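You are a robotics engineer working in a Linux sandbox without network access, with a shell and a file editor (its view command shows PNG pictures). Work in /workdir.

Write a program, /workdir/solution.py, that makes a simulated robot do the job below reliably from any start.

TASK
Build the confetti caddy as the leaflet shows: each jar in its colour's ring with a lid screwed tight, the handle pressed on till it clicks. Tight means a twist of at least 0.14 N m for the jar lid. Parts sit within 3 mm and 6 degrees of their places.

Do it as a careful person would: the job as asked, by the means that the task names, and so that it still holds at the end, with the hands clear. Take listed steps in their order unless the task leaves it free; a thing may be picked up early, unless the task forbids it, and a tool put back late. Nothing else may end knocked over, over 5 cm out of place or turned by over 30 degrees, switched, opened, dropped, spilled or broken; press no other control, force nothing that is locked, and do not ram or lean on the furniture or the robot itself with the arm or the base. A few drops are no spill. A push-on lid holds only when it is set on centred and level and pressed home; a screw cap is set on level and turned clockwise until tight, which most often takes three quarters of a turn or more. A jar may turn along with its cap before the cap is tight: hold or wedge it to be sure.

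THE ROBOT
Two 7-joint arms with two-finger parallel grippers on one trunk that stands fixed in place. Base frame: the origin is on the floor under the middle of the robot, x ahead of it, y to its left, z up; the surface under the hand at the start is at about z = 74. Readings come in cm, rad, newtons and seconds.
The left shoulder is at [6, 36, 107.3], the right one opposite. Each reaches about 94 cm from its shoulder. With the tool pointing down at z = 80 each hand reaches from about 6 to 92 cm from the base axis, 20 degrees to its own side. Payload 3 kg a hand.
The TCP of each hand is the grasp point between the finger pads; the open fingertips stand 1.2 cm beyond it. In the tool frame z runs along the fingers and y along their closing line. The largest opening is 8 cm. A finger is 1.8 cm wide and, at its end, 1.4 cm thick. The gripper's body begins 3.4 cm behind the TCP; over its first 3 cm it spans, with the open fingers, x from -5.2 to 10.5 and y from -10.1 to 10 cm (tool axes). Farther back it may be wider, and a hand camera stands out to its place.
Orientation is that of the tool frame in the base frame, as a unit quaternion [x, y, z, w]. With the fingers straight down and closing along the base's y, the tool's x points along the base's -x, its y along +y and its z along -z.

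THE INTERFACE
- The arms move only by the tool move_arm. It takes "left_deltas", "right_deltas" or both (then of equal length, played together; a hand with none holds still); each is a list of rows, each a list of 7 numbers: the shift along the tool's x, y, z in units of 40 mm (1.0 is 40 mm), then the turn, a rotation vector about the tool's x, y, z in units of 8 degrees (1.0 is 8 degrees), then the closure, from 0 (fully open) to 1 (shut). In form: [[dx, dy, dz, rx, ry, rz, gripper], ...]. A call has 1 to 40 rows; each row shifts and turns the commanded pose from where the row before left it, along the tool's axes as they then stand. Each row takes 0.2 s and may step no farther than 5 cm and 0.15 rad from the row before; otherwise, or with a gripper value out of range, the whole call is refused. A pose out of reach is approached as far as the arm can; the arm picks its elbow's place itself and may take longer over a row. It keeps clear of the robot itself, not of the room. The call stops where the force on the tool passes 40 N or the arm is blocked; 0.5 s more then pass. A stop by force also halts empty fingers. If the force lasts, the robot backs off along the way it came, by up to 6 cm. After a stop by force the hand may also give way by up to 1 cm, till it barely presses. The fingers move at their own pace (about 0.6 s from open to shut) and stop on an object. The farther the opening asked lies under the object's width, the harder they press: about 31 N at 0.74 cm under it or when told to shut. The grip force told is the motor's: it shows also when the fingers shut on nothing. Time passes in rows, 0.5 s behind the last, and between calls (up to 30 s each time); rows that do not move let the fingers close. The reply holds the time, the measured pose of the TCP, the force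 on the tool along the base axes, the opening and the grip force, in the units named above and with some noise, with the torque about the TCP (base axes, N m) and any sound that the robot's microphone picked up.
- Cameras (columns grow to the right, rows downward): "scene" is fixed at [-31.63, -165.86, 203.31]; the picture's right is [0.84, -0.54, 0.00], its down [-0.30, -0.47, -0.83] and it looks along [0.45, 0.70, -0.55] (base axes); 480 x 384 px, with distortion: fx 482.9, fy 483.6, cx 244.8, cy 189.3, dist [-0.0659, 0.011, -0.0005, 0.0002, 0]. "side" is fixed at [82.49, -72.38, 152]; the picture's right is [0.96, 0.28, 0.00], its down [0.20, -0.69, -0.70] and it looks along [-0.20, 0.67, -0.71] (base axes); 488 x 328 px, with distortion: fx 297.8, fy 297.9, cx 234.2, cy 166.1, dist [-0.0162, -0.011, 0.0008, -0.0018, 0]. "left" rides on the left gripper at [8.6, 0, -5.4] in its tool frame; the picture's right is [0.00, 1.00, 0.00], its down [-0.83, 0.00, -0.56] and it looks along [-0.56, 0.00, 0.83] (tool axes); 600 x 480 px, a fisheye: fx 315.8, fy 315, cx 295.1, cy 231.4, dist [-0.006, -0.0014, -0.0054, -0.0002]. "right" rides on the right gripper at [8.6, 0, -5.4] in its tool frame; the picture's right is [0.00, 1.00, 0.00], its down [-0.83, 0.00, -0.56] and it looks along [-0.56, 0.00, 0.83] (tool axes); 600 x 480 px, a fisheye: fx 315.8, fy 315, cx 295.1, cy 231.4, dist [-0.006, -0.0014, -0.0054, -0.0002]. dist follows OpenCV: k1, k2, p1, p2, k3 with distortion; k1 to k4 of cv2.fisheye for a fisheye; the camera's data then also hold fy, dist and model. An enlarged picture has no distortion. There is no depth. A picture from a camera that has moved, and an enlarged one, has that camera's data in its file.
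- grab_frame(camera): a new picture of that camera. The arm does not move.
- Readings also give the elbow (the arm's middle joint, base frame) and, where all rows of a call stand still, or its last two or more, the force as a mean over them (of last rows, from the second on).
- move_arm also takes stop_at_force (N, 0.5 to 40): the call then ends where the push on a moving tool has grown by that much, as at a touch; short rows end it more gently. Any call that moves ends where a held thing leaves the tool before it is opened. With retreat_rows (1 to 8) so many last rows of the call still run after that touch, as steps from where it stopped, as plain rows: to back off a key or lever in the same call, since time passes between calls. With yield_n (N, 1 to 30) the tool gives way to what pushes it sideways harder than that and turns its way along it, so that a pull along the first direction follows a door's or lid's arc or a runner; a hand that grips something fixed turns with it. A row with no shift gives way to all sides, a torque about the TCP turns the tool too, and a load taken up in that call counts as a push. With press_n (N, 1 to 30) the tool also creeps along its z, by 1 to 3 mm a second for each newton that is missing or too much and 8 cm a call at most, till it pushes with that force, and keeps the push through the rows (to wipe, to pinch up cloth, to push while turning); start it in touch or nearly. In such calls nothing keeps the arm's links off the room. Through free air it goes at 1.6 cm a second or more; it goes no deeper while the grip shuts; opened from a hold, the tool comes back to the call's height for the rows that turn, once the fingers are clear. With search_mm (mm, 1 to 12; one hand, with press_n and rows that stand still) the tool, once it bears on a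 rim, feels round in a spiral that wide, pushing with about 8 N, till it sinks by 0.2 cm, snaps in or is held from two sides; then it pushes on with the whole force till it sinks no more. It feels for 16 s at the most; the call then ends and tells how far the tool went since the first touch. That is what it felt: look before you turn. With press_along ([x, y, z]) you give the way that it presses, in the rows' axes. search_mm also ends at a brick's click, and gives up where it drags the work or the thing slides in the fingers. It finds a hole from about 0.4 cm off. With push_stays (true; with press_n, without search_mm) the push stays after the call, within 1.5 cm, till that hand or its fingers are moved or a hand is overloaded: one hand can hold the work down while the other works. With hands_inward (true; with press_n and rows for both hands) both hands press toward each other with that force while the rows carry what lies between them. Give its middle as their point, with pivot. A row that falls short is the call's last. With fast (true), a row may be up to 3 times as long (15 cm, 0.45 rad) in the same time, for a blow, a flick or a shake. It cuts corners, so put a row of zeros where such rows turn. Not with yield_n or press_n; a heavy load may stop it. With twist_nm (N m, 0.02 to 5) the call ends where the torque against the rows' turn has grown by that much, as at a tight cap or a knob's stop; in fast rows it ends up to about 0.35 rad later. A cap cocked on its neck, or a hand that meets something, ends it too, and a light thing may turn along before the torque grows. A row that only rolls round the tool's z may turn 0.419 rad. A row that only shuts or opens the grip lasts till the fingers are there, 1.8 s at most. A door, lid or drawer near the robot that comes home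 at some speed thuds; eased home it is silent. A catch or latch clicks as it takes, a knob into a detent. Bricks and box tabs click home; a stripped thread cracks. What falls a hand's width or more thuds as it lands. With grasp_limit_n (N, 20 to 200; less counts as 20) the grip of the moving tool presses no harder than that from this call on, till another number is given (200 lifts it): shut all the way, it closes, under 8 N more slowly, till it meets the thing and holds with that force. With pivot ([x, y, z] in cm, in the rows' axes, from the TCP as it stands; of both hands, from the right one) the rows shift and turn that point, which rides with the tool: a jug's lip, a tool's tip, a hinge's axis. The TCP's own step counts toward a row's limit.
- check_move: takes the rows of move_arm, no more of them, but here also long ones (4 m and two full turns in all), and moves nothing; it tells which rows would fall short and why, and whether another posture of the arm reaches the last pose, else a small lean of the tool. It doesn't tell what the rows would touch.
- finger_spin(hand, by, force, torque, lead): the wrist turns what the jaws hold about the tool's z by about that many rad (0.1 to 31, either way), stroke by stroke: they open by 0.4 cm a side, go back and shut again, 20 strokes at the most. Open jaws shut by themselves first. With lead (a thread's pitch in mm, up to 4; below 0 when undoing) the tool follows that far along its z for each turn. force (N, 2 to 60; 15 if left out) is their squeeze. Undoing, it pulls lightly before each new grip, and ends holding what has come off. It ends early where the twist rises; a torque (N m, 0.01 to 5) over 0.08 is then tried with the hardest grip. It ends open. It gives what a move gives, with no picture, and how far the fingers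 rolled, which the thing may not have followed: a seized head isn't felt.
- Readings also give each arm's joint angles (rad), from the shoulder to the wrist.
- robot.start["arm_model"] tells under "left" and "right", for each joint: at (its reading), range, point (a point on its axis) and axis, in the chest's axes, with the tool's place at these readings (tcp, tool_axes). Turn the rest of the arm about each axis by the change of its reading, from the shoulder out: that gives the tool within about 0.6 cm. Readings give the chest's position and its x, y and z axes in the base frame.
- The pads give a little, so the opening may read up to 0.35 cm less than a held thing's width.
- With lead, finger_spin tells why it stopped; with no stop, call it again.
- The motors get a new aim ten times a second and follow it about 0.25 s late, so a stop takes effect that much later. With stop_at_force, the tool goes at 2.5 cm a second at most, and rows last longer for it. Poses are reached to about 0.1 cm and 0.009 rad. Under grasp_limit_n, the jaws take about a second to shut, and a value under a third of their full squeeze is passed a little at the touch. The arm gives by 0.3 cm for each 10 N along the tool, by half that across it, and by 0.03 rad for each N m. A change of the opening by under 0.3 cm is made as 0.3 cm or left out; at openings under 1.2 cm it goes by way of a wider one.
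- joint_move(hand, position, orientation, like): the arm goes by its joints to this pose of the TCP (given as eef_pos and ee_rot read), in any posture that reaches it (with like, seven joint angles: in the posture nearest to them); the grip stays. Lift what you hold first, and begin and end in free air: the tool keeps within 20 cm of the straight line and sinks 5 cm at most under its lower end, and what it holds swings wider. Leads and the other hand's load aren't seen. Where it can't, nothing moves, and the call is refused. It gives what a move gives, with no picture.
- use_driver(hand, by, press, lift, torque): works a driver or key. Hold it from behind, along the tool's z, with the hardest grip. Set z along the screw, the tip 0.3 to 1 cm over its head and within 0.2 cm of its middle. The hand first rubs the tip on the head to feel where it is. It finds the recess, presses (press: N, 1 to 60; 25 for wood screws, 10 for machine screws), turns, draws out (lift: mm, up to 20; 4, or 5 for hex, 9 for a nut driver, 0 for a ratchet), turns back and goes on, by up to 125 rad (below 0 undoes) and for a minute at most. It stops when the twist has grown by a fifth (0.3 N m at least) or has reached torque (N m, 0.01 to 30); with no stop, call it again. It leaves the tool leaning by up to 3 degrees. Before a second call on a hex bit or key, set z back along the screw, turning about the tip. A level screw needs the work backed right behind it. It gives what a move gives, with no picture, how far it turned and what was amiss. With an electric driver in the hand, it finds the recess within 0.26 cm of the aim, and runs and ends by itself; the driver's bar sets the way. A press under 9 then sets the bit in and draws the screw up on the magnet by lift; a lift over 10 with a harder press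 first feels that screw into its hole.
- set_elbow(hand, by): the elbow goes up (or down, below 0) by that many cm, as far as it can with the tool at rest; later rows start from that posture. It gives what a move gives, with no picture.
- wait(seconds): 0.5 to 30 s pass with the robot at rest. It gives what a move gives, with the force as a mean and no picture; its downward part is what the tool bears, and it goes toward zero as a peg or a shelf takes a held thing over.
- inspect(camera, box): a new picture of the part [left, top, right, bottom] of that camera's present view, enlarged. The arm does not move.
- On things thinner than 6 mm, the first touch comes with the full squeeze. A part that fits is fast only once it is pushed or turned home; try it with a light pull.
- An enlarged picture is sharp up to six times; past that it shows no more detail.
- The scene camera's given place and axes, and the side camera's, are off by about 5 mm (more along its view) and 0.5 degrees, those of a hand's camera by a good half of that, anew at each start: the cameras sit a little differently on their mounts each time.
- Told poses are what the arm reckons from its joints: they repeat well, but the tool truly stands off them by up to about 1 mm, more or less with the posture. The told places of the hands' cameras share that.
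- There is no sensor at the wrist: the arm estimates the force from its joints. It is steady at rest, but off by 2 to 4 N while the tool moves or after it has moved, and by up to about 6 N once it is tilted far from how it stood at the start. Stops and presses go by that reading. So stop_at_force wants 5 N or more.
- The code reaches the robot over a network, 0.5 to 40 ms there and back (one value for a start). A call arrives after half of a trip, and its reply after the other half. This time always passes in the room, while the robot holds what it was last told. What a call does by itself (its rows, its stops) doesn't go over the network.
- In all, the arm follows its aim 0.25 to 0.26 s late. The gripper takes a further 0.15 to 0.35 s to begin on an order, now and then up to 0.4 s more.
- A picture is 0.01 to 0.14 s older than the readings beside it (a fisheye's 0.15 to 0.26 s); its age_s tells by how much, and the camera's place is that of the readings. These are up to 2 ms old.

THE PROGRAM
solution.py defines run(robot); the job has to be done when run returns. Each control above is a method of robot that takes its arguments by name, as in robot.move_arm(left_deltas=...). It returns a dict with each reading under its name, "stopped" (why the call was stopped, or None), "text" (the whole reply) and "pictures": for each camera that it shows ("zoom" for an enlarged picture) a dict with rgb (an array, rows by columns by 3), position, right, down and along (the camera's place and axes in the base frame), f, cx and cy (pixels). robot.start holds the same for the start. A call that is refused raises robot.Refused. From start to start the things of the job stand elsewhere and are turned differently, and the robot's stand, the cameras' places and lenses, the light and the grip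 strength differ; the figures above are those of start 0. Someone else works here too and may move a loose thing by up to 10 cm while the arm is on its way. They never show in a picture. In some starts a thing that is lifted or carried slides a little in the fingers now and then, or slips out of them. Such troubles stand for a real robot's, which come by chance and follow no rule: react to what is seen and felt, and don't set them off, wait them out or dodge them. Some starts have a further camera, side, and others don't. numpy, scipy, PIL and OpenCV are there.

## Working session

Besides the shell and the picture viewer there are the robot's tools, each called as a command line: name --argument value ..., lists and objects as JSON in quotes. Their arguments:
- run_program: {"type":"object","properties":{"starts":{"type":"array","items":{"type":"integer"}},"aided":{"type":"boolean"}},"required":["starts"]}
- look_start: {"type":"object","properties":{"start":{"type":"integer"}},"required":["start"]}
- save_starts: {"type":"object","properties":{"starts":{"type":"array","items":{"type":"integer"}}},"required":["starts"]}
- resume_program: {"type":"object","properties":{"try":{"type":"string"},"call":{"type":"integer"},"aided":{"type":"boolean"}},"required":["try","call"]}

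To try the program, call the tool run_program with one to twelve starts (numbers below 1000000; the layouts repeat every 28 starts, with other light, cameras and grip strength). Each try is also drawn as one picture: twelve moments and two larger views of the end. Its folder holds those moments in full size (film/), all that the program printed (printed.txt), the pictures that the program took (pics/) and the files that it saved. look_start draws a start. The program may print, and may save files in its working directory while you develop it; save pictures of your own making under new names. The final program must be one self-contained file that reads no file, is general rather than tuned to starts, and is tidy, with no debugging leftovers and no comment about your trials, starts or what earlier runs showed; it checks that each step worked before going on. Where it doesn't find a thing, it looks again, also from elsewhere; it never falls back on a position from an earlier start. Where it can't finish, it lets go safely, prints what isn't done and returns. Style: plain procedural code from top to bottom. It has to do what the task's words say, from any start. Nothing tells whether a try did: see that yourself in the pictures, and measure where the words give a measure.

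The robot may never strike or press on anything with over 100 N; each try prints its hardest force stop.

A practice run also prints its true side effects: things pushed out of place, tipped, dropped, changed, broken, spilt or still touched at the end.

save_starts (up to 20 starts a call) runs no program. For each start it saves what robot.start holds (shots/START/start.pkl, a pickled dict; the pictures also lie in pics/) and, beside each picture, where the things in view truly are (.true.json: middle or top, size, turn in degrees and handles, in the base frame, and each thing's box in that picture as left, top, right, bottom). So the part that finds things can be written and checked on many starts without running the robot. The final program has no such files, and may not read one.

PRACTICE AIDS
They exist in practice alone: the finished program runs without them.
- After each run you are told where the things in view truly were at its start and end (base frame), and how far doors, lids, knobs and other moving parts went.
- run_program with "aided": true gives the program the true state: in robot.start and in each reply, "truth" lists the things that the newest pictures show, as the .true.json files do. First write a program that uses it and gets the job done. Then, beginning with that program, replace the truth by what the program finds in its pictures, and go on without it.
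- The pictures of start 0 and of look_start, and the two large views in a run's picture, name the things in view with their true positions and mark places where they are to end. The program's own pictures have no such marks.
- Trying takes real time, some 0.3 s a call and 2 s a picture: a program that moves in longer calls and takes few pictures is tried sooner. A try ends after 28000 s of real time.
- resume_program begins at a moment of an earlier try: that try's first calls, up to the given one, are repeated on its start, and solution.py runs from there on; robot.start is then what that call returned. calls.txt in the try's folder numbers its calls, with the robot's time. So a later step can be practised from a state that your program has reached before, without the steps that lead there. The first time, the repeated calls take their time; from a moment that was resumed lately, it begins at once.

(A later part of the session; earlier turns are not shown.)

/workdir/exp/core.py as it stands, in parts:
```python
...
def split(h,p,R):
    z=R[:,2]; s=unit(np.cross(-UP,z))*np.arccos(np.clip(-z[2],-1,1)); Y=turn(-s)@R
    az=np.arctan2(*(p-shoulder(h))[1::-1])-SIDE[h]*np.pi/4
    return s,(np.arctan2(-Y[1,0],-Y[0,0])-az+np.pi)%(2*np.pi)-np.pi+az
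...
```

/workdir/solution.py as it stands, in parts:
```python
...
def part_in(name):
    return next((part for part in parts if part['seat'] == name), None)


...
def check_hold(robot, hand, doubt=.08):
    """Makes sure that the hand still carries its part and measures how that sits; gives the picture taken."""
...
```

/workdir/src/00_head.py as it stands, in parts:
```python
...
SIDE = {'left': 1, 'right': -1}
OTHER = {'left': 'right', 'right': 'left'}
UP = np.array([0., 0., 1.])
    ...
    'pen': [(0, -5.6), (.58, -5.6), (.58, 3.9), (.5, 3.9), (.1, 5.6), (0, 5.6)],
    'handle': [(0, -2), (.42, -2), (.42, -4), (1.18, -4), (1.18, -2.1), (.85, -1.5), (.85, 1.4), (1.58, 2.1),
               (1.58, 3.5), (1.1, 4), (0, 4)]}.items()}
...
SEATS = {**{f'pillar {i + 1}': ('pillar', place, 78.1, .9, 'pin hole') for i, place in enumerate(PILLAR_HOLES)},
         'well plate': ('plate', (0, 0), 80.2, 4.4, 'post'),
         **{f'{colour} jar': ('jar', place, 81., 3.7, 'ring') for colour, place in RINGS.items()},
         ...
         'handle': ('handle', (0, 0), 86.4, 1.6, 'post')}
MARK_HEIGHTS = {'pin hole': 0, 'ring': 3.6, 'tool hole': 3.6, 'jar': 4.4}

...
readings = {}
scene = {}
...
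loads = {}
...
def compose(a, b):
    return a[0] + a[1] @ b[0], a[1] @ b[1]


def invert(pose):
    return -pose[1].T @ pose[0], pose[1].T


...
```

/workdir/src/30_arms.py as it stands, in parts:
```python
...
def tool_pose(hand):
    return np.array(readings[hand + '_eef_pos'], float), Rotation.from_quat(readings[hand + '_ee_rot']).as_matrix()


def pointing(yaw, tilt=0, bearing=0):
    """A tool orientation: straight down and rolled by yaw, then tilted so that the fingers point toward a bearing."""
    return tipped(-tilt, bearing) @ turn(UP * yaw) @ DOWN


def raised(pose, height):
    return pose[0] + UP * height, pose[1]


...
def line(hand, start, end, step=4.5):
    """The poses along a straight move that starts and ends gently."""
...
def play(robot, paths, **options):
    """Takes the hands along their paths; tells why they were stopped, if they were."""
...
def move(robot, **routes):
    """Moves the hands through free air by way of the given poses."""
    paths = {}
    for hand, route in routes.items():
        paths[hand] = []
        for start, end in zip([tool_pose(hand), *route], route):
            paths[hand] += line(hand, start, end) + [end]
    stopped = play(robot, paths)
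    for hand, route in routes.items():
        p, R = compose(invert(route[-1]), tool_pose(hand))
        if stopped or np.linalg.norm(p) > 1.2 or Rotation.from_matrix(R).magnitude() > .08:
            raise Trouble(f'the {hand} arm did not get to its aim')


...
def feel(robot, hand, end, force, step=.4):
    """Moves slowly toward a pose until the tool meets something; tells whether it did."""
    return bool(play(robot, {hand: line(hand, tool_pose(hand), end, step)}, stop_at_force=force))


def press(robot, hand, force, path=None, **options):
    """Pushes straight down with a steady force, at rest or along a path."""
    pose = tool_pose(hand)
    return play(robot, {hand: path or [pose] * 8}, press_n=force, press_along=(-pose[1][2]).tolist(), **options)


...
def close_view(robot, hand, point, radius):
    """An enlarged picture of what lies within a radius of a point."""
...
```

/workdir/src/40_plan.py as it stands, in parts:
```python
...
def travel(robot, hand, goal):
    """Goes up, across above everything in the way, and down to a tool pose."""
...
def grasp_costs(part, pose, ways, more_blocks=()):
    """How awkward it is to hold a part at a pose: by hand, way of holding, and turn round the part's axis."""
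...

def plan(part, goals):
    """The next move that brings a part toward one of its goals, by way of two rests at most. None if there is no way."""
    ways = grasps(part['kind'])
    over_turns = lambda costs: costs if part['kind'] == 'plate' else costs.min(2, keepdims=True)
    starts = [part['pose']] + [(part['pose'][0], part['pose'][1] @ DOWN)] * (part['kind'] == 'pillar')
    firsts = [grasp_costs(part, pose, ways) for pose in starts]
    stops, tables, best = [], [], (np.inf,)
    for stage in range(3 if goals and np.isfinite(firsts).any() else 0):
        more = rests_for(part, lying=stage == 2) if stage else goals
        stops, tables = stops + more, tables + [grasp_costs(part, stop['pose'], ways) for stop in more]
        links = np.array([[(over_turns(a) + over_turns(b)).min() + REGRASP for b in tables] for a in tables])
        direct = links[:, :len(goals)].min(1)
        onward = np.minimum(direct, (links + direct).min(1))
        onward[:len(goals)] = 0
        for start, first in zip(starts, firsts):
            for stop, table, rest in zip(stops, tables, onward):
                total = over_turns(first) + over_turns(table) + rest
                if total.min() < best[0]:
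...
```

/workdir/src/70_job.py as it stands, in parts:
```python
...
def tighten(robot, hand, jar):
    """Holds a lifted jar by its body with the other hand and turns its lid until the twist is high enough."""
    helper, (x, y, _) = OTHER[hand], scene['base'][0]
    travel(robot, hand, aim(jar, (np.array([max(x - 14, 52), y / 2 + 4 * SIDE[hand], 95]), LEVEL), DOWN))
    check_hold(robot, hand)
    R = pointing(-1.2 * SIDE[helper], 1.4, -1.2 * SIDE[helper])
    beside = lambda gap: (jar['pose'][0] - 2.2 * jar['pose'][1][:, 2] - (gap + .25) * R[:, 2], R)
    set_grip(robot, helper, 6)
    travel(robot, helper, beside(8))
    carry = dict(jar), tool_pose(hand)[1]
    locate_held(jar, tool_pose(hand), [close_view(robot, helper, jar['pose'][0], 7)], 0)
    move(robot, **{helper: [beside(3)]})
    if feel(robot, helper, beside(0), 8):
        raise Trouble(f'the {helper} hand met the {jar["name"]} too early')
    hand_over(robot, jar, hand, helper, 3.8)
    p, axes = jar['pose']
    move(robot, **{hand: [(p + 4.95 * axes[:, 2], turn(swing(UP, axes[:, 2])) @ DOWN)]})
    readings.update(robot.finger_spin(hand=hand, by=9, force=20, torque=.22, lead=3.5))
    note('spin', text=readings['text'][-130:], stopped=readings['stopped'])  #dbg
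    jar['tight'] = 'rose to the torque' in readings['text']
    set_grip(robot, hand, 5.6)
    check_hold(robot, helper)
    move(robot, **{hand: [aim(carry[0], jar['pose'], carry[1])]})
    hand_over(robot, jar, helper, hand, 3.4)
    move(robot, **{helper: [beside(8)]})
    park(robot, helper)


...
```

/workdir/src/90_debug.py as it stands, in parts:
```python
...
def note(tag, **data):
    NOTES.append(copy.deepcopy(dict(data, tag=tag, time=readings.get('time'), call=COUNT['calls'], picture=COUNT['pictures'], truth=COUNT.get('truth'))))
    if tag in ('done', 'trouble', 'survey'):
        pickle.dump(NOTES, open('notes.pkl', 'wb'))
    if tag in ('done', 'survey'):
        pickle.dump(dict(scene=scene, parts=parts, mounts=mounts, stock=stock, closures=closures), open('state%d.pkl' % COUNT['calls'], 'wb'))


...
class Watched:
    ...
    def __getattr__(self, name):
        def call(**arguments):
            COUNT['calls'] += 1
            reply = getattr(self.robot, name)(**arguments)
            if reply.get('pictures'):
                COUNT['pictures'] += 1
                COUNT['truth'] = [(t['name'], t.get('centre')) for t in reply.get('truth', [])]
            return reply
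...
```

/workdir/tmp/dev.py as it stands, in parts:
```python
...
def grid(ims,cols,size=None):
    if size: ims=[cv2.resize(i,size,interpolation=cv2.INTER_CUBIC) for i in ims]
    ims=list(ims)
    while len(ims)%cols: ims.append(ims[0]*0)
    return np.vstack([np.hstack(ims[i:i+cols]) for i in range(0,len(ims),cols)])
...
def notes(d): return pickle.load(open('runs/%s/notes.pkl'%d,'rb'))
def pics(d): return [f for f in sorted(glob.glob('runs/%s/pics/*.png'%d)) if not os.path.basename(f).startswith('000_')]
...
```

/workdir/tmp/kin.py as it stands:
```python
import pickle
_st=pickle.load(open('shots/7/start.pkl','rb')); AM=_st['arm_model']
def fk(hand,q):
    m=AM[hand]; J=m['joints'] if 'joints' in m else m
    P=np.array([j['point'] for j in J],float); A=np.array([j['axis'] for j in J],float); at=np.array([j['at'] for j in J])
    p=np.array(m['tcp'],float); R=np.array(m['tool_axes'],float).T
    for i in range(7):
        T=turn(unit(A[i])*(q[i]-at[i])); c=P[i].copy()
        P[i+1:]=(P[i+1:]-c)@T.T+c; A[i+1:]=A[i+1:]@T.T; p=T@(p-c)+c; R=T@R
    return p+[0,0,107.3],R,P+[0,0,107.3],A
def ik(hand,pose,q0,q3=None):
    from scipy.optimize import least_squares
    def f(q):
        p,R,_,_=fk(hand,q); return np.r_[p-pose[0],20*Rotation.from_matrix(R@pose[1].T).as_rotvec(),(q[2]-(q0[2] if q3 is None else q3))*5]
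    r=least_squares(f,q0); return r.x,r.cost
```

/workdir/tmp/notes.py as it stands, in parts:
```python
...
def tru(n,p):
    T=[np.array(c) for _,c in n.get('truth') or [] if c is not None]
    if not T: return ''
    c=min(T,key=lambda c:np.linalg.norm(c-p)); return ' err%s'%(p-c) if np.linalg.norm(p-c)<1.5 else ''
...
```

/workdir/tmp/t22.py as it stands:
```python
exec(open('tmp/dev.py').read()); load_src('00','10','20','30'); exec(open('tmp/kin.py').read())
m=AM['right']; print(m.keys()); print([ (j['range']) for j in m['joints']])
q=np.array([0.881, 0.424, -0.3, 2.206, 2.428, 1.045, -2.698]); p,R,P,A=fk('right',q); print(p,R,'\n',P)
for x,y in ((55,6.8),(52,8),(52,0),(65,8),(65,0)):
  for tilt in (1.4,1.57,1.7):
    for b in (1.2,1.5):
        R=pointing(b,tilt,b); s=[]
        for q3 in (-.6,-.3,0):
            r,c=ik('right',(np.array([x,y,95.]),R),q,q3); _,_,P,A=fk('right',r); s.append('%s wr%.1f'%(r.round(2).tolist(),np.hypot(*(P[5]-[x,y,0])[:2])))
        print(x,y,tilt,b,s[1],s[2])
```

```bash
cd /workdir && python - <<'E'
s=open('tmp/kin.py').read()
s=s.replace("""m=AM[hand]; J=m['joints'] if 'joints' in m else m
    P=np.array([j['point'] for j in J],float); A=np.array([j['axis'] for j in J],float); at=np.array([j['at'] for j in J])""","""m=AM[hand]; P=np.array(m['point'],float); A=np.array(m['axis'],float); at=np.array(m['at'])""")
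open('tmp/kin.py','w').write(s)
s=open('tmp/t22.py').read().replace("print(m.keys()); print([ (j['range']) for j in m['joints']])","print(m['range'])"); open('tmp/t22.py','w').write(s)
E
python tmp/t22.py
```

```text
[[-2.86234, 2.86234], [-1.72788, 1.72788], [-2.86234, 2.86234], [0.10472, 3.03687], [-2.86234, 2.86234], [-0.57596, 3.12414], [-3.64774, 2.07694]]
[54.921  6.556 92.673] [[-0.066 -0.931  0.359]
 [-0.159  0.365  0.917]
 [-0.985  0.004 -0.172]] 
 [[  6.    -36.    107.3  ]
 [  6.    -36.    107.3  ]
 [ 14.274 -25.97  136.105]
 [ 20.724 -21.98  132.862]
 [ 44.498  -9.794 104.073]
 [ 44.498  -9.794 104.073]
 [ 51.334  -2.62   94.391]]
55 6.8 1.4 1.2 [0.89, 0.37, -0.3, 2.21, 2.41, 1.0, -2.67] wr19.5 [0.59, 0.36, 0.0, 2.19, 2.37, 0.94, -2.74] wr19.3
55 6.8 1.4 1.5 [0.79, 0.44, -0.3, 2.12, 2.03, 1.2, -2.54] wr19.8 [0.51, 0.43, 0.0, 2.11, 1.97, 1.11, -2.58] wr19.7
55 6.8 1.57 1.2 [0.86, 0.43, -0.3, 2.24, 2.49, 1.24, -2.75] wr21.0 [0.56, 0.41, 0.0, 2.22, 2.44, 1.17, -2.82] wr20.9
55 6.8 1.57 1.5 [0.76, 0.5, -0.3, 2.12, 2.13, 1.4, -2.62] wr21.2 [0.48, 0.48, -0.0, 2.11, 2.05, 1.3, -2.66] wr21.1
55 6.8 1.7 1.2 [0.84, 0.48, -0.3, 2.25, 2.54, 1.42, -2.78] wr21.8 [0.54, 0.46, 0.0, 2.23, 2.47, 1.35, -2.87] wr21.7
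55 6.8 1.7 1.5 [0.74, 0.56, -0.3, 2.12, 2.2, 1.56, -2.66] wr21.9 [0.46, 0.54, -0.0, 2.11, 2.1, 1.45, -2.71] wr21.9
52 8 1.4 1.2 [0.94, 0.34, -0.3, 2.26, 2.47, 0.99, -2.72] wr19.4 [0.65, 0.32, -0.0, 2.25, 2.44, 0.94, -2.78] wr19.2
52 8 1.4 1.5 [0.85, 0.4, -0.3, 2.18, 2.08, 1.18, -2.58] wr19.7 [0.56, 0.38, 0.0, 2.17, 2.03, 1.09, -2.62] wr19.6
52 8 1.57 1.2 [0.92, 0.39, -0.3, 2.3, 2.54, 1.23, -2.79] wr20.9 [0.62, 0.38, 0.0, 2.28, 2.5, 1.17, -2.86] wr20.8
52 8 1.57 1.5 [0.81, 0.46, -0.3, 2.19, 2.17, 1.38, -2.65] wr21.1 [0.52, 0.44, 0.0, 2.18, 2.1, 1.29, -2.7] wr21.0
52 8 1.7 1.2 [0.9, 0.45, -0.3, 2.31, 2.59, 1.42, -2.82] wr21.8 [0.6, 0.43, 0.0, 2.29, 2.53, 1.36, -2.9] wr21.7
52 8 1.7 1.5 [0.8, 0.52, -0.3, 2.19, 2.23, 1.55, -2.69] wr21.9 [0.5, 0.5, 0.0, 2.18, 2.15, 1.44, -2.75] wr21.8
52 0 1.4 1.2 [0.79, 0.24, -0.3, 2.41, 2.32, 1.08, -2.73] wr19.4 [0.49, 0.23, 0.0, 2.41, 2.3, 1.03, -2.77] wr19.3
52 0 1.4 1.5 [0.69, 0.32, -0.3, 2.31, 1.94, 1.26, -2.61] wr19.6 [0.4, 0.3, -0.0, 2.31, 1.9, 1.19, -2.63] wr19.6
52 0 1.57 1.2 [0.76, 0.31, -0.3, 2.44, 2.39, 1.32, -2.8] wr20.9 [0.45, 0.29, -0.0, 2.43, 2.35, 1.27, -2.85] wr20.8
52 0 1.57 1.5 [0.66, 0.39, -0.3, 2.31, 2.02, 1.47, -2.68] wr21.1 [0.36, 0.37, 0.0, 2.3, 1.96, 1.38, -2.72] wr21.0
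52 0 1.7 1.2 [0.74, 0.37, -0.3, 2.44, 2.43, 1.51, -2.83] wr21.8 [0.43, 0.36, -0.0, 2.43, 2.37, 1.45, -2.9] wr21.7
52 0 1.7 1.5 [0.64, 0.46, -0.3, 2.3, 2.08, 1.63, -2.72] wr21.9 [0.34, 0.44, 0.0, 2.29, 2.0, 1.53, -2.77] wr21.8
65 8 1.4 1.2 [0.79, 0.59, -0.3, 1.88, 2.3, 0.98, -2.51] wr19.9 [0.53, 0.57, 0.0, 1.86, 2.23, 0.89, -2.59] wr19.7
65 8 1.4 1.5 [0.7, 0.66, -0.3, 1.76, 1.97, 1.22, -2.38] wr20.2 [0.45, 0.64, -0.0, 1.75, 1.85, 1.09, -2.42] wr20.1
65 8 1.57 1.2 [0.77, 0.63, -0.3, 1.9, 2.41, 1.19, -2.6] wr21.2 [0.5, 0.61, -0.0, 1.89, 2.33, 1.09, -2.69] wr21.0
65 8 1.57 1.5 [0.68, 0.72, -0.3, 1.77, 2.09, 1.39, -2.46] wr21.4 [0.43, 0.69, 0.0, 1.75, 1.96, 1.26, -2.51] wr21.3
65 8 1.7 1.2 [0.76, 0.67, -0.3, 1.91, 2.49, 1.35, -2.64] wr21.9 [0.48, 0.65, 0.0, 1.89, 2.38, 1.25, -2.74] wr21.8
65 8 1.7 1.5 [0.66, 0.77, -0.3, 1.76, 2.18, 1.52, -2.5] wr22.1 [0.41, 0.74, 0.0, 1.74, 2.04, 1.39, -2.56] wr22.0
65 0 1.4 1.2 [0.67, 0.5, -0.3, 2.02, 2.19, 1.09, -2.53] wr19.8 [0.39, 0.48, -0.0, 2.01, 2.12, 0.99, -2.59] wr19.7
65 0 1.4 1.5 [0.58, 0.59, -0.3, 1.89, 1.87, 1.31, -2.43] wr20.1 [0.32, 0.57, 0.0, 1.88, 1.77, 1.19, -2.45] wr20.0
65 0 1.57 1.2 [0.64, 0.55, -0.3, 2.04, 2.29, 1.29, -2.61] wr21.2 [0.36, 0.53, 0.0, 2.03, 2.21, 1.19, -2.68] wr21.1
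65 0 1.57 1.5 [0.55, 0.65, -0.3, 1.88, 1.98, 1.48, -2.49] wr21.4 [0.29, 0.63, -0.0, 1.87, 1.86, 1.36, -2.53] wr21.3
65 0 1.7 1.2 [0.63, 0.6, -0.3, 2.04, 2.37, 1.45, -2.66] wr21.9 [0.34, 0.58, 0.0, 2.03, 2.27, 1.35, -2.74] wr21.8
65 0 1.7 1.5 [0.54, 0.7, -0.3, 1.87, 2.06, 1.62, -2.53] wr22.0 [0.28, 0.68, 0.0, 1.86, 1.93, 1.49, -2.58] wr22.0
```

```bash
cd /workdir && python tmp/notes.py 027_start7 264 740 way,mark,touch,stroke,caddy | grep -A4 "way lid" | cut -c1-200; python tmp/notes.py 027_start7 476 486 hold,move | cut -c1-200; python -c "
import json,glob; print(json.load(open(glob.glob('shots/7/pics/*right.true.json')[0])))" | cut -c1-600; sed -n 1,3p runs/027_start7/calls.txt | cut -c1-200
```

```text
267 426s way lid left cost 2.0 0/0>0/0 to pink lid arc 20 h0.8
282 453s caddy plate d[ 0.06 -0.13  0.07] 0.0° q0.82 seen0.33 pic111 err[ 0.04 -0.02 -0.64]
282 453s mark jar d[-0.02  0.05 -0.  ] 0.0° q0.64 seen0.98 pic111 err[-0.01  0.05  0.16]
284 458s touch pink lid left 0.04
285 465s stroke stroke=4.4 drop=0.21
--
416 735s way lid left cost 1.2 0/0>0/-29 to blue lid arc 20 h0.7
430 754s caddy plate d[ 0.02 -0.04  0.05] 0.0° q0.88 seen0.38 pic158 err[ 0.05  0.03 -0.58]
430 754s mark jar d[ 0.09 -0.03 -0.  ] 0.0° q0.74 seen0.95 pic158 err[0.04 0.04 0.21]
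432 759s touch blue lid left -0.10
433 766s stroke stroke=4.4 drop=0.15
--
463 844s way lid right cost 2.3 6/60>7/-44 to green lid arc 20 h0.7
479 872s caddy plate d[ 0.11  0.06 -0.05] 0.0° q0.91 seen0.44 pic171 err[ 0.04  0.05 -0.65]
479 872s mark jar d[-0.04 -0.08 -0.  ] 0.0° q0.68 seen0.92 pic171 err[0.05 0.1  0.15]
481 876s touch green lid left 0.60
482 883s stroke stroke=4.4 drop=0.78
--
510 963s way lid left cost 0.8 0/0>0/0 to white lid arc 20 h0.8
525 989s caddy plate d[ 0.06 -0.07  0.08] 0.0° q1.01 seen0.41 pic184 err[ 0.05 -0.   -0.62]
525 989s mark jar d[-0.07  0.05 -0.  ] 0.0° q0.67 seen0.95 pic184 err[0.01 0.01 0.18]
527 994s touch white lid left 0.02
528 1001s stroke stroke=4.4 drop=0.1
--
658 1312s way lid right cost 0.8 1/30>0/-29 to gold lid arc 20 h0.7
673 1339s caddy plate d[ 0.1   0.06 -0.08] 0.0° q0.77 seen0.34 pic231 err[ 0.14  0.14 -0.71]
673 1339s mark jar d[ 0.05 -0.14  0.  ] 0.0° q0.67 seen0.93 pic231 err[0.09 0.08 0.09]
675 1343s touch gold lid left 0.43
676 1350s stroke stroke=4.4 drop=0.68
--
707 1435s way lid right cost 1.3 5/30>7/-29 to silver lid arc 20 h0.7
721 1458s caddy plate d[-0.06 -0.05 -0.01] 0.0° q0.93 seen0.41 pic244 err[ 0.03  0.11 -0.7 ]
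721 1458s mark jar d[ 0.11  0.08 -0.  ] 0.0° q0.69 seen0.91 pic244 err[0.06 0.09 0.1 ]
723 1462s touch silver lid left -0.01
724 1469s stroke stroke=4.4 drop=0.21
476 864s hold lid d[-0.04  0.03  0.02] 0.5° q0.61 seen0.75 pic169 err[0.01 0.04 0.18] [0.58 0.61 0.5  0.6 ]
477 872s move {'right': [0.04, -0.1, 0.11]} {} 
478 872s hold lid d[0. 0. 0.] 0.0° q0.58 seen0.78 pic170 err[ 0.02 -0.08  0.11] [0.58 0.61 0.6  0.57]
480 873s move {'right': [0.03, 0.02, 0.06]} {} 
481 876s move {'right': [0.01, 0.03, 1.2]} {'stop_at_force': 7} stopped in row 9 (right hand): the force on the tool changed by as much as was asked; the 
482 883s move {'right': [-0.04, -0.03, -0.78]} {'press_n': 6} 
483 887s move {'right': [-0.08, 0.02, -0.31]} {'stop_at_force': 20} 
484 887s hold closed jar d[-0.04  0.12 -0.02] 0.4° q0.70 seen0.90 pic172 err[-0.05  0.16  0.29] [0.55 0.7  0.7  0.47]
485 891s move {'right': [0.06, -0.03, -0.03]} {} 
486 891s hold closed jar d[0. 0. 0.] 0.0° q0.77 seen0.89 pic173 err[-0.11  0.19  0.28] [0.77 0.78 0.78 0.78]
{'time_s': 0.0, 'things': [{'name': 'wooden pillar', 'centre': [60.9, 43.8, 77.5], 'size': [1.6, 1.6, 4.8], 'yaw': -90.0, 'tilt': 0, 'foot_top_z': [75.1, 79.9], 'box': [549, 249, 565, 269]}, {'name': 'wooden pillar', 'centre': [60.9, 38.6, 77.5], 'size': [1.6, 1.6, 4.8], 'yaw': -90.0, 'tilt': 0, 'foot_top_z': [75.1, 79.9], 'box': [532, 250, 548, 271]}, {'name': 'wooden pillar', 'centre': [60.9, 33.4, 77.5], 'size': [1.6, 1.6, 4.8], 'yaw': -90.0, 'tilt': 0, 'foot_top_z': [75.1, 79.9], 'box': [512, 251, 529, 272]}, {'name': 'wooden pillar', 'centre': [81.0, 19.1, 77.2], 'size': [1.6, 1.6, 4.8], 
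1 2.0 s move_arm
2 2.0 s grab_frame
3 2.0 s grab_frame
```

```bash
cd /workdir && python - <<'E'
exec(open('tmp/dev.py').read())
N=notes('027_start7')
for n in N:
    if n['tag']=='move' and n['call'] in (831,833,837):
        print(n['call'],[l for l in n['text'].split('\n') if not l.startswith(('left','chest'))])
import collections
c=collections.Counter()
for n in N:
    if n['tag']=='move':
        for l in n['text'].split('\n'):
            if not l.startswith(('left_','right_','chest','time','stops so','left joints','right joints')): c[''.join(ch for ch in l if not ch.isdigit())[:150]]+=1
for k,v in c.most_common(): print(v,k)
E
```

```text
831 ['time: 1713.3', 'right_eef_pos: [69.83, 5.27, 87.41]', 'right_ee_rot: [-0.013, 0.94, 0.006, 0.34]', 'right_ft_force: [17.0, 0.1, 19.2]', 'right_wrist_torque: [-0.33, -0.06, 0.1]', 'right_gripper_width: 2.87', 'right_grasp_force: 38.5', 'right_joint angles: [0.613, 0.74, -0.061, 1.635, -1.108, 0.337, 1.541]', 'right_elbow: [28.72, -20.69, 125.12]', "right joints allow a turn about the tool's z of: [1.92, -5.236]", 'stops so far: 2, the hardest at 44 N']
833 ['time: 1716.7', 'right_eef_pos: [69.28, 5.37, 92.07]', 'right_ee_rot: [-0.014, 0.944, 0.003, 0.331]', 'right_ft_force: [0.6, 0.3, 1.2]', 'right_wrist_torque: [-0.38, 0.15, 0.07]', 'right_gripper_width: 4.35', 'right_grasp_force: 0.0', 'right_joint angles: [0.574, 0.642, 0.005, 1.682, -1.011, 0.401, 1.417]', 'right_elbow: [27.39, -22.1, 127.71]', "right joints allow a turn about the tool's z of: [1.92, -5.061]", 'stops so far: 2, the hardest at 44 N']
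837 ['time: 1721.1', 'right_eef_pos: [69.37, 5.36, 99.99]', 'right_ee_rot: [-0.019, 0.944, 0.004, 0.33]', 'right_ft_force: [1.3, 0.9, -0.6]', 'right_wrist_torque: [-0.32, 0.17, -0.02]', 'right_gripper_width: 5.56', 'right_grasp_force: 0.0', 'right_joint angles: [0.524, 0.515, 0.084, 1.696, -0.878, 0.494, 1.241]', 'right_elbow: [25.29, -24.11, 130.71]', "right joints allow a turn about the tool's z of: [1.92, -5.061]", 'stops so far: 2, the hardest at 44 N']
20 stopped in row  (left hand): the force on the tool changed by as much as was asked; the commanded pose now lies on the row's line, as far along as the
15 stopped in row  (right hand): the force on the tool changed by as much as was asked; the commanded pose now lies on the row's line, as far along as th
2 stopped in row  (left hand): the force on the tool passed its limit at  N (the readings are from after the stop) (hand on the other arm); the commande
1 the left tool went since the first touch: [., -., -.]
1 stopped in row  (left hand): it sank and bears again, or is held from two sides; the commanded pose is now the measured one
1 the right tool went since the first touch: [-., -., -.]
1 stopped in row  (right hand): it sank and bears again, or is held from two sides; the commanded pose is now the measured one
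1 the right tool went since the first touch: [., -., -.]
```

```bash
cd /workdir && cat > mk.sh <<'E'
#!/bin/bash
# mk.sh [extra files]: practice build; mk.sh final: build without the logging
if [ "$1" = final ]; then cat src/[0-7]*.py | grep -v '#dbg$' > solution.py; else cat src/*.py "$@" > solution.py; fi
python -m py_compile solution.py && wc -l solution.py
E
cat > tmp/ed.py <<'E'
def ed(f,*pairs):
    f='/workdir/src/'+f if not f.startswith('/') else f; s=open(f).read()
    for a,b in zip(pairs[::2],pairs[1::2]):
        assert s.count(a)==1,(s.count(a),a)
        s=s.replace(a,b)
    open(f,'w').write(s)
E
python - <<'E'
exec(open('tmp/ed.py').read())
ed('90_debug.py',"(t['name'], t.get('centre')) for t","(t['name'], t.get('centre'), t.get('yaw'), t.get('tilt')) for t")
ed('/workdir/tmp/notes.py',"for _,c in n.get('truth')","for _,c,*_ in n.get('truth')")
ed('00_head.py',"""    'handle': [(0, -2), (.42, -2)""","""    'post': [(0, -1.8), (.4, -1.8), (.4, -.25), (.28, 0), (0, 0)],
    'handle': [(0, -2), (.42, -2)""",
"MARK_HEIGHTS = {'pin hole': 0, 'ring': 3.6, 'tool hole': 3.6, 'jar': 4.4}","MARK_HEIGHTS = {'pin hole': 0, 'ring': 3.6, 'tool hole': 3.6, 'jar': 4.4, 'post': 7.2}",
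"'well plate': ('plate', (0, 0), 80.2, 4.4, 'post')","'well plate': ('plate', (0, 0), 80.2, 4.4, 'pins')")
ed('30_arms.py','''    stopped = play(robot, paths)
    for hand, route in routes.items():
        p, R = compose(invert(route[-1]), tool_pose(hand))
''','''    stopped = play(robot, paths)
    for hand, route in routes.items():
        if not stopped and .3 < np.linalg.norm(route[-1][0] - tool_pose(hand)[0]) < 3:
            stopped = play(robot, {hand: line(hand, tool_pose(hand), route[-1])})
        p, R = compose(invert(route[-1]), tool_pose(hand))
''')
ed('40_plan.py','''def plan(part, goals):''','''def stop_costs(part, stop, ways):
    """The grasp costs at a seat or a rest. The handle goes onto its post only in an upright grip, where it cannot swivel."""
    slanted = np.array([stop['mark'] == 'post' and grasp[1][2, 2] > -.96 for grasp, _, _ in ways])
    return np.where(slanted[:, None], np.inf, grasp_costs(part, stop['pose'], ways))


def plan(part, goals):''',
"tables + [grasp_costs(part, stop['pose'], ways) for stop in more]","tables + [stop_costs(part, stop, ways) for stop in more]")
ed('70_job.py',"52), y / 2 + 4 * SIDE[hand], 95]","52), y / 2 + 4 * SIDE[hand], 97]",
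"pointing(-1.2 * SIDE[helper], 1.4, -1.2 * SIDE[helper])","pointing(-1.35 * SIDE[helper], 1.62, -1.35 * SIDE[helper])")
E
cat > exp/x1.py <<'E'


def steps_left():
    return [n for n in ['handle'] if not part_in(n)]


def sink(robot, hand, height, stop):
    left = lambda: tool_pose(hand)[0][2] - height
    feel(robot, hand, raised(tool_pose(hand), -left() - (3 if stop['mark'] else .6)), 7, .2)
    note('touch', name=stop.get('name'), left=left())
    return 0


def press_handle(robot, hand):
    other = OTHER[hand]
    b = scene['base'][0]
    travel(robot, other, (np.array([b[0] - 3, b[1] + 22 * SIDE[other], 97]), pointing(-1.4 * SIDE[other])))
    for force in (4, 8, 12, 16, 20, 25, 30):
        press(robot, hand, force)
        note('press', force=force, z=compose(tool_pose(hand), loads[hand]['grasp'])[0] - b, f=readings[hand + '_ft_force'], text=[l for l in readings['text'].split('\n') if not l.startswith(('left', 'right', 'chest', 'time'))], keys=[k for k in readings if not k.startswith(('left', 'right'))])
        if force in (4, 30):
            close_view(robot, other, b + 9 * UP, 9)
    play(robot, {hand: [tool_pose(hand)]}, press_n=1)
    check_hold(robot, hand)
E
./mk.sh exp/x1.py
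```

```text
1511 solution.py
```

run_program --starts '[7,0,5]' --aided true

```text
start 7: the program ran to its end; ended at 517 s after 304 calls; force stops 0; side effects: none; picture: runs/028_start7/film.png
truly, at the start (base frame, cm): wooden pillar middle [60.9, 43.8, 77.5], turned -90.0 degrees; wooden pillar middle [60.9, 38.6, 77.5], turned -90.0 degrees; wooden pillar middle [60.9, 33.4, 77.5], turned -90.0 degrees; wooden pillar middle [81.0, 19.1, 77.2], turned 134.0 degrees; well plate middle [74.4, 35.0, 77.4], turned -90.0 degrees; white confetti jar middle [61.3, -11.9, 79.2], turned 105.0 degrees; gold confetti jar middle [73.5, -13.1, 79.2], turned -119.0 degrees; silver confetti jar middle [77.1, -32.8, 79.2], turned 180.0 degrees; pink confetti jar middle [70.4, -34.9, 79.2], turned 136.0 degrees; blue confetti jar middle [81.3, -10.7, 79.2], turned -39.0 degrees; green confetti jar middle [66.4, -25.0, 79.2], turned 101.0 degrees; confetti scoop middle [53.6, 37.5, 80.0], turned -90.0 degrees; picker pen middle [53.6, 43.5, 80.4], turned -90.0 degrees; jar lid middle [47.2, -13.3, 74.7], turned -87.0 degrees; jar lid middle [54.5, -26.7, 75.5], turned -153.0 degrees; jar lid middle [53.6, -31.9, 75.5], turned 90.0 degrees
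truly, at the end (base frame, cm): wooden pillar middle [60.9, 43.8, 77.5], turned -90.0 degrees; wooden pillar middle [60.9, 38.6, 77.5], turned -90.0 degrees; wooden pillar middle [60.9, 33.4, 77.5], turned -90.0 degrees; wooden pillar middle [81.0, 19.1, 77.2], turned 134.0 degrees; well plate middle [74.4, 35.0, 77.4], turned -90.0 degrees; white confetti jar middle [61.3, -11.9, 79.2], turned 104.0 degrees; gold confetti jar middle [73.5, -13.1, 79.2], turned -119.0 degrees; silver confetti jar middle [77.1, -32.8, 79.2], turned 180.0 degrees; pink confetti jar middle [70.4, -34.9, 79.2], turned 136.0 degrees; blue confetti jar middle [81.3, -10.7, 79.2], turned -39.0 degrees; green confetti jar middle [66.4, -25.0, 79.2], turned 101.0 degrees; confetti scoop middle [53.6, 37.5, 80.0], turned -90.0 degrees; picker pen middle [53.6, 43.5, 80.4], turned -90.0 degrees; jar lid middle [47.2, -13.3, 74.7], turned -87.0 degrees; jar lid middle [54.5, -26.7, 75.5], turned -153.0 degrees; jar lid middle [53.6, -31.9, 75.5], turned 90.0 degrees
the handle did not stay where it was put
the fingers met something beside the handle
the fingers met something beside the handle
the handle did not stay where it was put
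left: ['handle'] sim 517 real 658 calls 304

start 0: the program ran to its end; ended at 330 s after 198 calls; force stops 0; side effects: none; picture: runs/028_start0/film.png
truly, at the start (base frame, cm): wooden pillar middle [65.9, 38.8, 77.5], turned -90.0 degrees; wooden pillar middle [65.9, 33.6, 77.5], turned -90.0 degrees; wooden pillar middle [70.0, 27.2, 77.2], turned -11.0 degrees; wooden pillar middle [55.7, 28.5, 77.2], turned -165.0 degrees; well plate middle [79.4, 30.0, 77.4], turned -90.0 degrees; white confetti jar middle [85.3, -27.4, 79.2], turned 1.0 degrees; gold confetti jar middle [64.4, -23.0, 79.2], turned 134.0 degrees; silver confetti jar middle [81.9, -34.4, 79.2], turned 155.0 degrees; pink confetti jar middle [74.0, -40.2, 79.2], turned 82.0 degrees; blue confetti jar middle [73.7, -22.8, 79.2], turned -34.0 degrees; green confetti jar middle [74.0, -31.9, 79.2], turned -22.0 degrees; confetti scoop middle [58.6, 32.5, 80.0], turned -90.0 degrees; picker pen middle [58.6, 38.5, 80.4], turned -90.0 degrees; jar lid middle [52.0, -22.9, 74.7], turned -107.0 degrees; jar lid middle [60.4, -29.8, 75.5], turned -172.0 degrees; jar lid middle [58.6, -36.9, 75.5], turned 90.0 degrees
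truly, at the end (base frame, cm): wooden pillar middle [65.9, 38.8, 77.5], turned -90.0 degrees; wooden pillar middle [65.9, 33.6, 77.5], turned -90.0 degrees; wooden pillar middle [70.0, 27.2, 77.2], turned -11.0 degrees; wooden pillar middle [55.7, 28.5, 77.2], turned -165.0 degrees; well plate middle [79.4, 30.0, 77.4], turned -90.0 degrees; white confetti jar middle [85.3, -27.4, 79.2], turned 1.0 degrees; gold confetti jar middle [64.4, -23.0, 79.2], turned 134.0 degrees; silver confetti jar middle [81.9, -34.4, 79.2], turned 155.0 degrees; pink confetti jar middle [74.0, -40.2, 79.2], turned 82.0 degrees; blue confetti jar middle [73.7, -22.8, 79.2], turned -34.0 degrees; green confetti jar middle [74.0, -31.9, 79.2], turned -22.0 degrees; confetti scoop middle [58.6, 32.5, 80.0], turned -90.0 degrees; picker pen middle [58.6, 38.5, 80.4], turned -90.0 degrees; jar lid middle [52.0, -22.9, 74.7], turned -107.0 degrees; jar lid middle [60.4, -29.8, 75.5], turned -172.0 degrees; jar lid middle [58.6, -36.9, 75.5], turned 90.0 degrees
the handle did not stay where it was put
the fingers met something beside the handle
the left arm did not get to its aim
the left arm did not get to its aim
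left: ['handle'] sim 330 real 431 calls 198

start 5: the program ran to its end; ended at 499 s after 284 calls; force stops 1, the hardest at 49 N; side effects: none; picture: runs/028_start5/film.png
truly, at the start (base frame, cm): wooden pillar middle [67.8, 33.4, 77.2], turned 65.0 degrees; wooden pillar middle [70.9, 38.6, 77.5], turned -90.0 degrees; wooden pillar middle [75.3, 32.2, 77.2], turned 20.0 degrees; wooden pillar middle [61.8, -0.6, 77.2], turned 16.0 degrees; well plate middle [84.4, 35.0, 77.4], turned -90.0 degrees; white confetti jar middle [88.9, -21.9, 79.2], turned -43.0 degrees; gold confetti jar middle [83.6, -15.4, 79.2], turned -171.0 degrees; silver confetti jar middle [87.5, -33.2, 79.2], turned -25.0 degrees; pink confetti jar middle [77.1, -35.3, 79.2], turned 90.0 degrees; blue confetti jar middle [88.9, -8.5, 79.2], turned 157.0 degrees; green confetti jar middle [79.4, -25.7, 79.2], turned 57.0 degrees; confetti scoop middle [63.6, 37.5, 80.0], turned -90.0 degrees; picker pen middle [63.6, 43.5, 80.4], turned -90.0 degrees; jar lid middle [66.0, -8.7, 75.5], turned -28.0 degrees; jar lid middle [63.6, -23.7, 75.5], turned 90.0 degrees; jar lid middle [63.6, -31.9, 75.5], turned 90.0 degrees
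truly, at the end (base frame, cm): wooden pillar middle [67.8, 33.4, 77.2], turned 65.0 degrees; wooden pillar middle [70.9, 38.6, 77.5], turned -90.0 degrees; wooden pillar middle [75.3, 32.2, 77.2], turned 20.0 degrees; wooden pillar middle [61.8, -0.6, 77.2], turned 16.0 degrees; well plate middle [84.4, 35.0, 77.4], turned -90.0 degrees; white confetti jar middle [88.9, -21.9, 79.2], turned -43.0 degrees; gold confetti jar middle [83.6, -15.4, 79.2], turned -171.0 degrees; silver confetti jar middle [87.5, -33.2, 79.2], turned -25.0 degrees; pink confetti jar middle [77.1, -35.3, 79.2], turned 90.0 degrees; blue confetti jar middle [88.9, -8.5, 79.2], turned 157.0 degrees; green confetti jar middle [79.4, -25.7, 79.2], turned 57.0 degrees; confetti scoop middle [63.6, 37.5, 80.0], turned -90.0 degrees; picker pen middle [63.6, 43.5, 80.4], turned -90.0 degrees; jar lid middle [66.0, -8.7, 75.5], turned -28.0 degrees; jar lid middle [63.6, -23.7, 75.5], turned 90.0 degrees; jar lid middle [63.6, -31.9, 75.5], turned 90.0 degrees
the handle did not stay where it was put
the handle did not stay where it was put
the handle did not stay where it was put
the left arm did not get to its aim
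left: ['handle'] sim 499 real 673 calls 284
```

```bash
cd /workdir && for s in 7 0 5; do echo == $s; python tmp/notes.py 028_start$s 0 135 way,hold,mark,touch,press,seated,refit,trouble | cut -c1-260; done
```

```text
== 7
48 57s way handle left cost 17.1 20/-22>19/0 to None arc 1 h-0.1
53 88s refit handle d[ 0.05  0.   -0.04] 0.9° q0.93 seen1.00 pic30
55 90s refit handle d[ 0.03 -0.01 -0.01] 0.1° q0.93 seen1.00 pic31
60 98s hold handle d[-0.01  0.02  0.01] 1.2° q0.90 seen0.55 pic32 [0.87 0.9  0.81 0.79]
62 101s hold handle d[0. 0. 0.] 0.0° q0.87 seen0.56 pic33 [0.87 0.86 0.75 0.91]
64 105s touch None left -0.13
67 107s refit handle d[ 0.05 -0.54 -0.01] 2.5° q0.93 seen1.00 pic34
67 107s way handle left cost 7.7 38/-178>45/-59 to None arc 12 h3.1
72 120s refit handle d[-0.14 -0.03 -0.08] 1.6° q0.90 seen1.00 pic36
74 121s refit handle d[ 0.05  0.   -0.04] 0.9° q0.89 seen1.00 pic37
79 130s hold handle d[ 0.06 -0.   -0.05] 0.1° q0.96 seen0.79 pic38 [0.94 0.96 0.95 0.97]
81 137s hold handle d[0. 0. 0.] 0.0° q0.84 seen0.79 pic39 [0.84 0.84 0.83 0.83]
83 141s touch None left -0.09
86 143s refit handle d[-0.11  0.26 -0.04] 0.3° q0.71 seen1.00 pic40
86 143s way handle left cost 0.0 0/0>0/0 to handle arc 20 h3.2
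91 152s refit handle d[ 0.05  0.22 -0.05] 0.0° q0.86 seen1.00 pic42
93 153s refit handle d[ 0.04  0.05 -0.03] 0.0° q0.82 seen1.00 pic43
98 161s hold handle d[0.   0.05 0.02] 0.6° q0.78 seen0.77 pic44 [0.77 0.78 0.78 0.71]
101 166s hold handle d[0. 0. 0.] 0.0° q0.71 seen0.77 pic45 [0.71 0.71 0.72 0.61]
102 166s mark post d[-0.04  0.02  0.  ] 0.0° q0.65 seen1.00 pic46
104 170s touch handle left 1.13
107 177s press force=4 z=[-0.01 -0.02 10.93] f=[0.7, 1.5, 3.7] text=[] keys=['stopped', 'text', 'time', 'chest position', 'chest axes', 'truth', 'pictures', 'arm_model', 'stopped in row 8 (left hand)', 'stopped in row 11 (left hand)']
109 179s press force=8 z=[-0.   -0.02 10.93] f=[-0.1, 2.1, 7.4] text=[] keys=['stopped', 'text', 'time', 'chest position', 'chest axes', 'truth', 'pictures', 'arm_model', 'stopped in row 8 (left hand)', 'stopped in row 11 (left hand)']
110 182s press force=12 z=[ 0.   -0.01 10.93] f=[-1.1, 2.2, 10.8] text=[] keys=['stopped', 'text', 'time', 'chest position', 'chest axes', 'truth', 'pictures', 'arm_model', 'stopped in row 8 (left hand)', 'stopped in row 11 (left hand)']
111 184s press force=16 z=[ 0.04 -0.02 10.93] f=[-1.9, 2.9, 15.9] text=[] keys=['stopped', 'text', 'time', 'chest position', 'chest axes', 'truth', 'pictures', 'arm_model', 'stopped in row 8 (left hand)', 'stopped in row 11 (left hand)']
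112 186s press force=20 z=[ 0.13 -0.04 10.9 ] f=[-0.4, 3.0, 20.3] text=[] keys=['stopped', 'text', 'time', 'chest position', 'chest axes', 'truth', 'pictures', 'arm_model', 'stopped in row 8 (left hand)', 'stopped in row 11 (left hand)']
113 188s press force=25 z=[ 0.19 -0.03 10.91] f=[-0.8, 3.4, 25.8] text=[] keys=['stopped', 'text', 'time', 'chest position', 'chest axes', 'truth', 'pictures', 'arm_model', 'stopped in row 8 (left hand)', 'stopped in row 11 (left hand)']
114 190s press force=30 z=[ 0.28 -0.07 10.89] f=[0.6, 3.3, 30.7] text=[] keys=['stopped', 'text', 'time', 'chest position', 'chest axes', 'truth', 'pictures', 'arm_model', 'stopped in row 8 (left hand)', 'stopped in row 11 (left hand)']
117 191s hold handle d[0. 0. 0.] 0.0° q0.59 seen0.77 pic49 [0.59 0.55 0.63 0.68]
121 195s refit handle d[-0.53 -0.79 -0.  ] 0.7° q0.01 seen1.00 pic50
121 195s trouble text=the handle did not stay where it was put
== 0
47 54s way handle left cost 9.8 17/-174>67/29 to None arc 7 h3.0
52 88s refit handle d[-0.34  0.1  -0.02] 0.8° q0.76 seen1.00 pic30
54 89s refit handle d[-0.04  0.05  0.02] 0.5° q0.78 seen1.00 pic31
59 98s hold handle d[-0.46  0.    0.02] 0.3° q0.88 seen0.67 pic32 [0.48 0.57 0.88 0.88]
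62 108s hold handle d[0. 0. 0.] 0.0° q0.93 seen0.69 pic33 [0.93 0.94 0.95 0.91]
64 112s touch None left -0.64
67 114s refit handle d[-0.03  0.09 -0.02] 0.1° q0.98 seen1.00 pic34
67 114s way handle left cost 0.0 0/0>0/0 to handle arc 20 h3.1
71 120s refit handle d[0.59 0.12 0.02] 0.0° q0.75 seen1.00 pic36
73 122s refit handle d[-0.06 -0.03  0.03] 0.0° q0.77 seen1.00 pic37
78 130s hold handle d[ 0.01  0.02 -0.01] 0.5° q0.65 seen0.79 pic38 [0.64 0.65 0.74 0.77]
80 133s hold handle d[0. 0. 0.] 0.0° q0.69 seen0.78 pic39 [0.69 0.7  0.73 0.58]
81 133s mark post d[ 0.06  0.02 -0.  ] 0.0° q0.67 seen1.00 pic40
83 138s touch handle left 0.85
85 144s press force=4 z=[ 0.03  0.03 10.65] f=[-1.6, 1.7, 3.9] text=[] keys=['stopped', 'text', 'time', 'chest position', 'chest axes', 'truth', 'pictures', 'arm_model', 'stopped in row 14 (left hand)']
87 146s press force=8 z=[ 0.04  0.03 10.65] f=[-2.5, 2.4, 7.0] text=[] keys=['stopped', 'text', 'time', 'chest position', 'chest axes', 'truth', 'pictures', 'arm_model', 'stopped in row 14 (left hand)']
88 149s press force=12 z=[ 0.05  0.02 10.65] f=[-3.9, 3.2, 11.6] text=[] keys=['stopped', 'text', 'time', 'chest position', 'chest axes', 'truth', 'pictures', 'arm_model', 'stopped in row 14 (left hand)']
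89 151s press force=16 z=[ 0.07  0.01 10.65] f=[-5.5, 4.2, 16.2] text=[] keys=['stopped', 'text', 'time', 'chest position', 'chest axes', 'truth', 'pictures', 'arm_model', 'stopped in row 14 (left hand)']
90 153s press force=20 z=[ 0.11  0.03 10.67] f=[-4.0, 2.4, 18.8] text=[] keys=['stopped', 'text', 'time', 'chest position', 'chest axes', 'truth', 'pictures', 'arm_model', 'stopped in row 14 (left hand)']
91 155s press force=25 z=[ 0.25 -0.05 10.67] f=[-4.9, 5.8, 25.5] text=[] keys=['stopped', 'text', 'time', 'chest position', 'chest axes', 'truth', 'pictures', 'arm_model', 'stopped in row 14 (left hand)']
92 157s press force=30 z=[ 0.38 -0.12 10.61] f=[-2.9, 3.9, 30.6] text=[] keys=['stopped', 'text', 'time', 'chest position', 'chest axes', 'truth', 'pictures', 'arm_model', 'stopped in row 14 (left hand)']
95 158s hold handle d[0.02 0.08 0.03] 1.0° q0.57 seen0.78 pic43 [0.44 0.57 0.44 0.6 ]
99 161s refit handle d[-0.01 -0.19 -0.  ] 0.3° q-0.05 seen1.00 pic44
99 161s trouble text=the handle did not stay where it was put
126 187s way handle left cost 8.0 48/-174>37/-59 to None arc 12 h3.1
132 220s refit handle d[-0.05 -0.   -0.  ] 2.8° q0.31 seen1.00 pic58
134 222s refit handle d[-0.04  0.02 -0.  ] 3.2° q0.32 seen1.00 pic59
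== 5
47 56s way handle left cost 0.2 5/74>4/0 to None arc 1 h2.9
52 96s refit handle d[-0.09  0.15 -0.05] 0.5° q0.88 seen1.00 pic30
54 97s refit handle d[-0.03  0.06 -0.07] 0.9° q0.87 seen1.00 pic31
59 106s hold handle d[-0.01 -0.01 -0.01] 0.1° q0.71 seen0.74 pic32 [0.71 0.71 0.71 0.6 ]
61 110s hold handle d[0. 0. 0.] 0.0° q0.61 seen0.76 pic33 [0.61 0.63 0.62 0.8 ]
63 114s touch None left -0.30
66 117s refit handle d[ 0.08  0.37 -0.03] 1.3° q0.91 seen1.00 pic34
66 117s way handle right cost 8.8 25/-1>59/-59 to None arc 5 h3.0
72 131s refit handle d[ 0.13 -0.1  -0.07] 0.9° q0.78 seen1.00 pic36
74 132s refit handle d[ 0.15  0.03 -0.02] 0.1° q0.83 seen1.00 pic37
79 141s hold handle d[0.22 0.04 0.16] 0.4° q0.99 seen0.62 pic38 [0.4  0.71 0.99 0.99]
81 148s hold handle d[ 0.08 -0.01  0.01] 1.1° q0.98 seen0.62 pic39 [0.64 0.98 0.95 0.98]
83 151s touch None left -0.62
86 154s refit handle d[ 0.17 -0.06 -0.02] 0.1° q0.98 seen1.00 pic40
86 154s way handle left cost 0.1 7/0>7/-14 to handle arc 14 h3.1
91 165s refit handle d[ 0.28 -0.07  0.02] 0.0° q0.76 seen1.00 pic42
93 167s refit handle d[-0.   -0.    0.03] 0.0° q0.76 seen1.00 pic43
98 176s hold handle d[-0.01  0.02 -0.01] 0.4° q0.76 seen0.79 pic44 [0.74 0.76 0.75 0.75]
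100 179s hold handle d[0. 0. 0.] 0.0° q0.66 seen0.79 pic45 [0.66 0.65 0.51 0.58]
101 179s mark post d[ 0.04  0.05 -0.  ] 0.0° q0.58 seen1.00 pic46
103 183s touch handle left 0.88
105 189s press force=4 z=[ 0.1   0.06 10.68] f=[-0.8, 0.2, 4.8] text=[] keys=['stopped', 'text', 'time', 'chest position', 'chest axes', 'truth', 'pictures', 'arm_model', 'stopped in row 8 (left hand)', 'stopped in row 13 (left hand)']
107 192s press force=8 z=[ 0.1   0.06 10.68] f=[-1.5, 0.6, 7.9] text=[] keys=['stopped', 'text', 'time', 'chest position', 'chest axes', 'truth', 'pictures', 'arm_model', 'stopped in row 8 (left hand)', 'stopped in row 13 (left hand)']
108 194s press force=12 z=[ 0.11  0.05 10.68] f=[-2.7, 1.3, 12.3] text=[] keys=['stopped', 'text', 'time', 'chest position', 'chest axes', 'truth', 'pictures', 'arm_model', 'stopped in row 8 (left hand)', 'stopped in row 13 (left hand)']
109 196s press force=16 z=[ 0.12  0.04 10.68] f=[-3.2, 1.2, 16.0] text=[] keys=['stopped', 'text', 'time', 'chest position', 'chest axes', 'truth', 'pictures', 'arm_model', 'stopped in row 8 (left hand)', 'stopped in row 13 (left hand)']
110 198s press force=20 z=[ 0.14  0.03 10.68] f=[-2.2, 0.7, 19.4] text=[] keys=['stopped', 'text', 'time', 'chest position', 'chest axes', 'truth', 'pictures', 'arm_model', 'stopped in row 8 (left hand)', 'stopped in row 13 (left hand)']
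111 200s press force=25 z=[ 0.18  0.02 10.65] f=[-3.7, 1.6, 25.4] text=[] keys=['stopped', 'text', 'time', 'chest position', 'chest axes', 'truth', 'pictures', 'arm_model', 'stopped in row 8 (left hand)', 'stopped in row 13 (left hand)']
112 202s press force=30 z=[ 0.25 -0.04 10.65] f=[-4.3, 2.0, 29.6] text=[] keys=['stopped', 'text', 'time', 'chest position', 'chest axes', 'truth', 'pictures', 'arm_model', 'stopped in row 8 (left hand)', 'stopped in row 13 (left hand)']
115 203s hold handle d[0. 0. 0.] 0.0° q0.67 seen0.78 pic49 [0.67 0.68 0.68 0.59]
119 207s refit handle d[-0.38  0.06  0.  ] 1.2° q-0.05 seen1.00 pic50
119 207s trouble text=the handle did not stay where it was put
```

```bash
cd /workdir && python - <<'E'
exec(open('tmp/dev.py').read())
ims=[]
for d,ii in (('028_start7',(45,47,48,50)),('028_start0',(39,41,42,44))):
    P=pics(d); ims+=[cv2.imread(P[i-1])[::-1,::-1] for i in ii]
cv2.imwrite('tmp/m.png',grid(ims,4,(380,380)))
E
```

```text
(no output)
```

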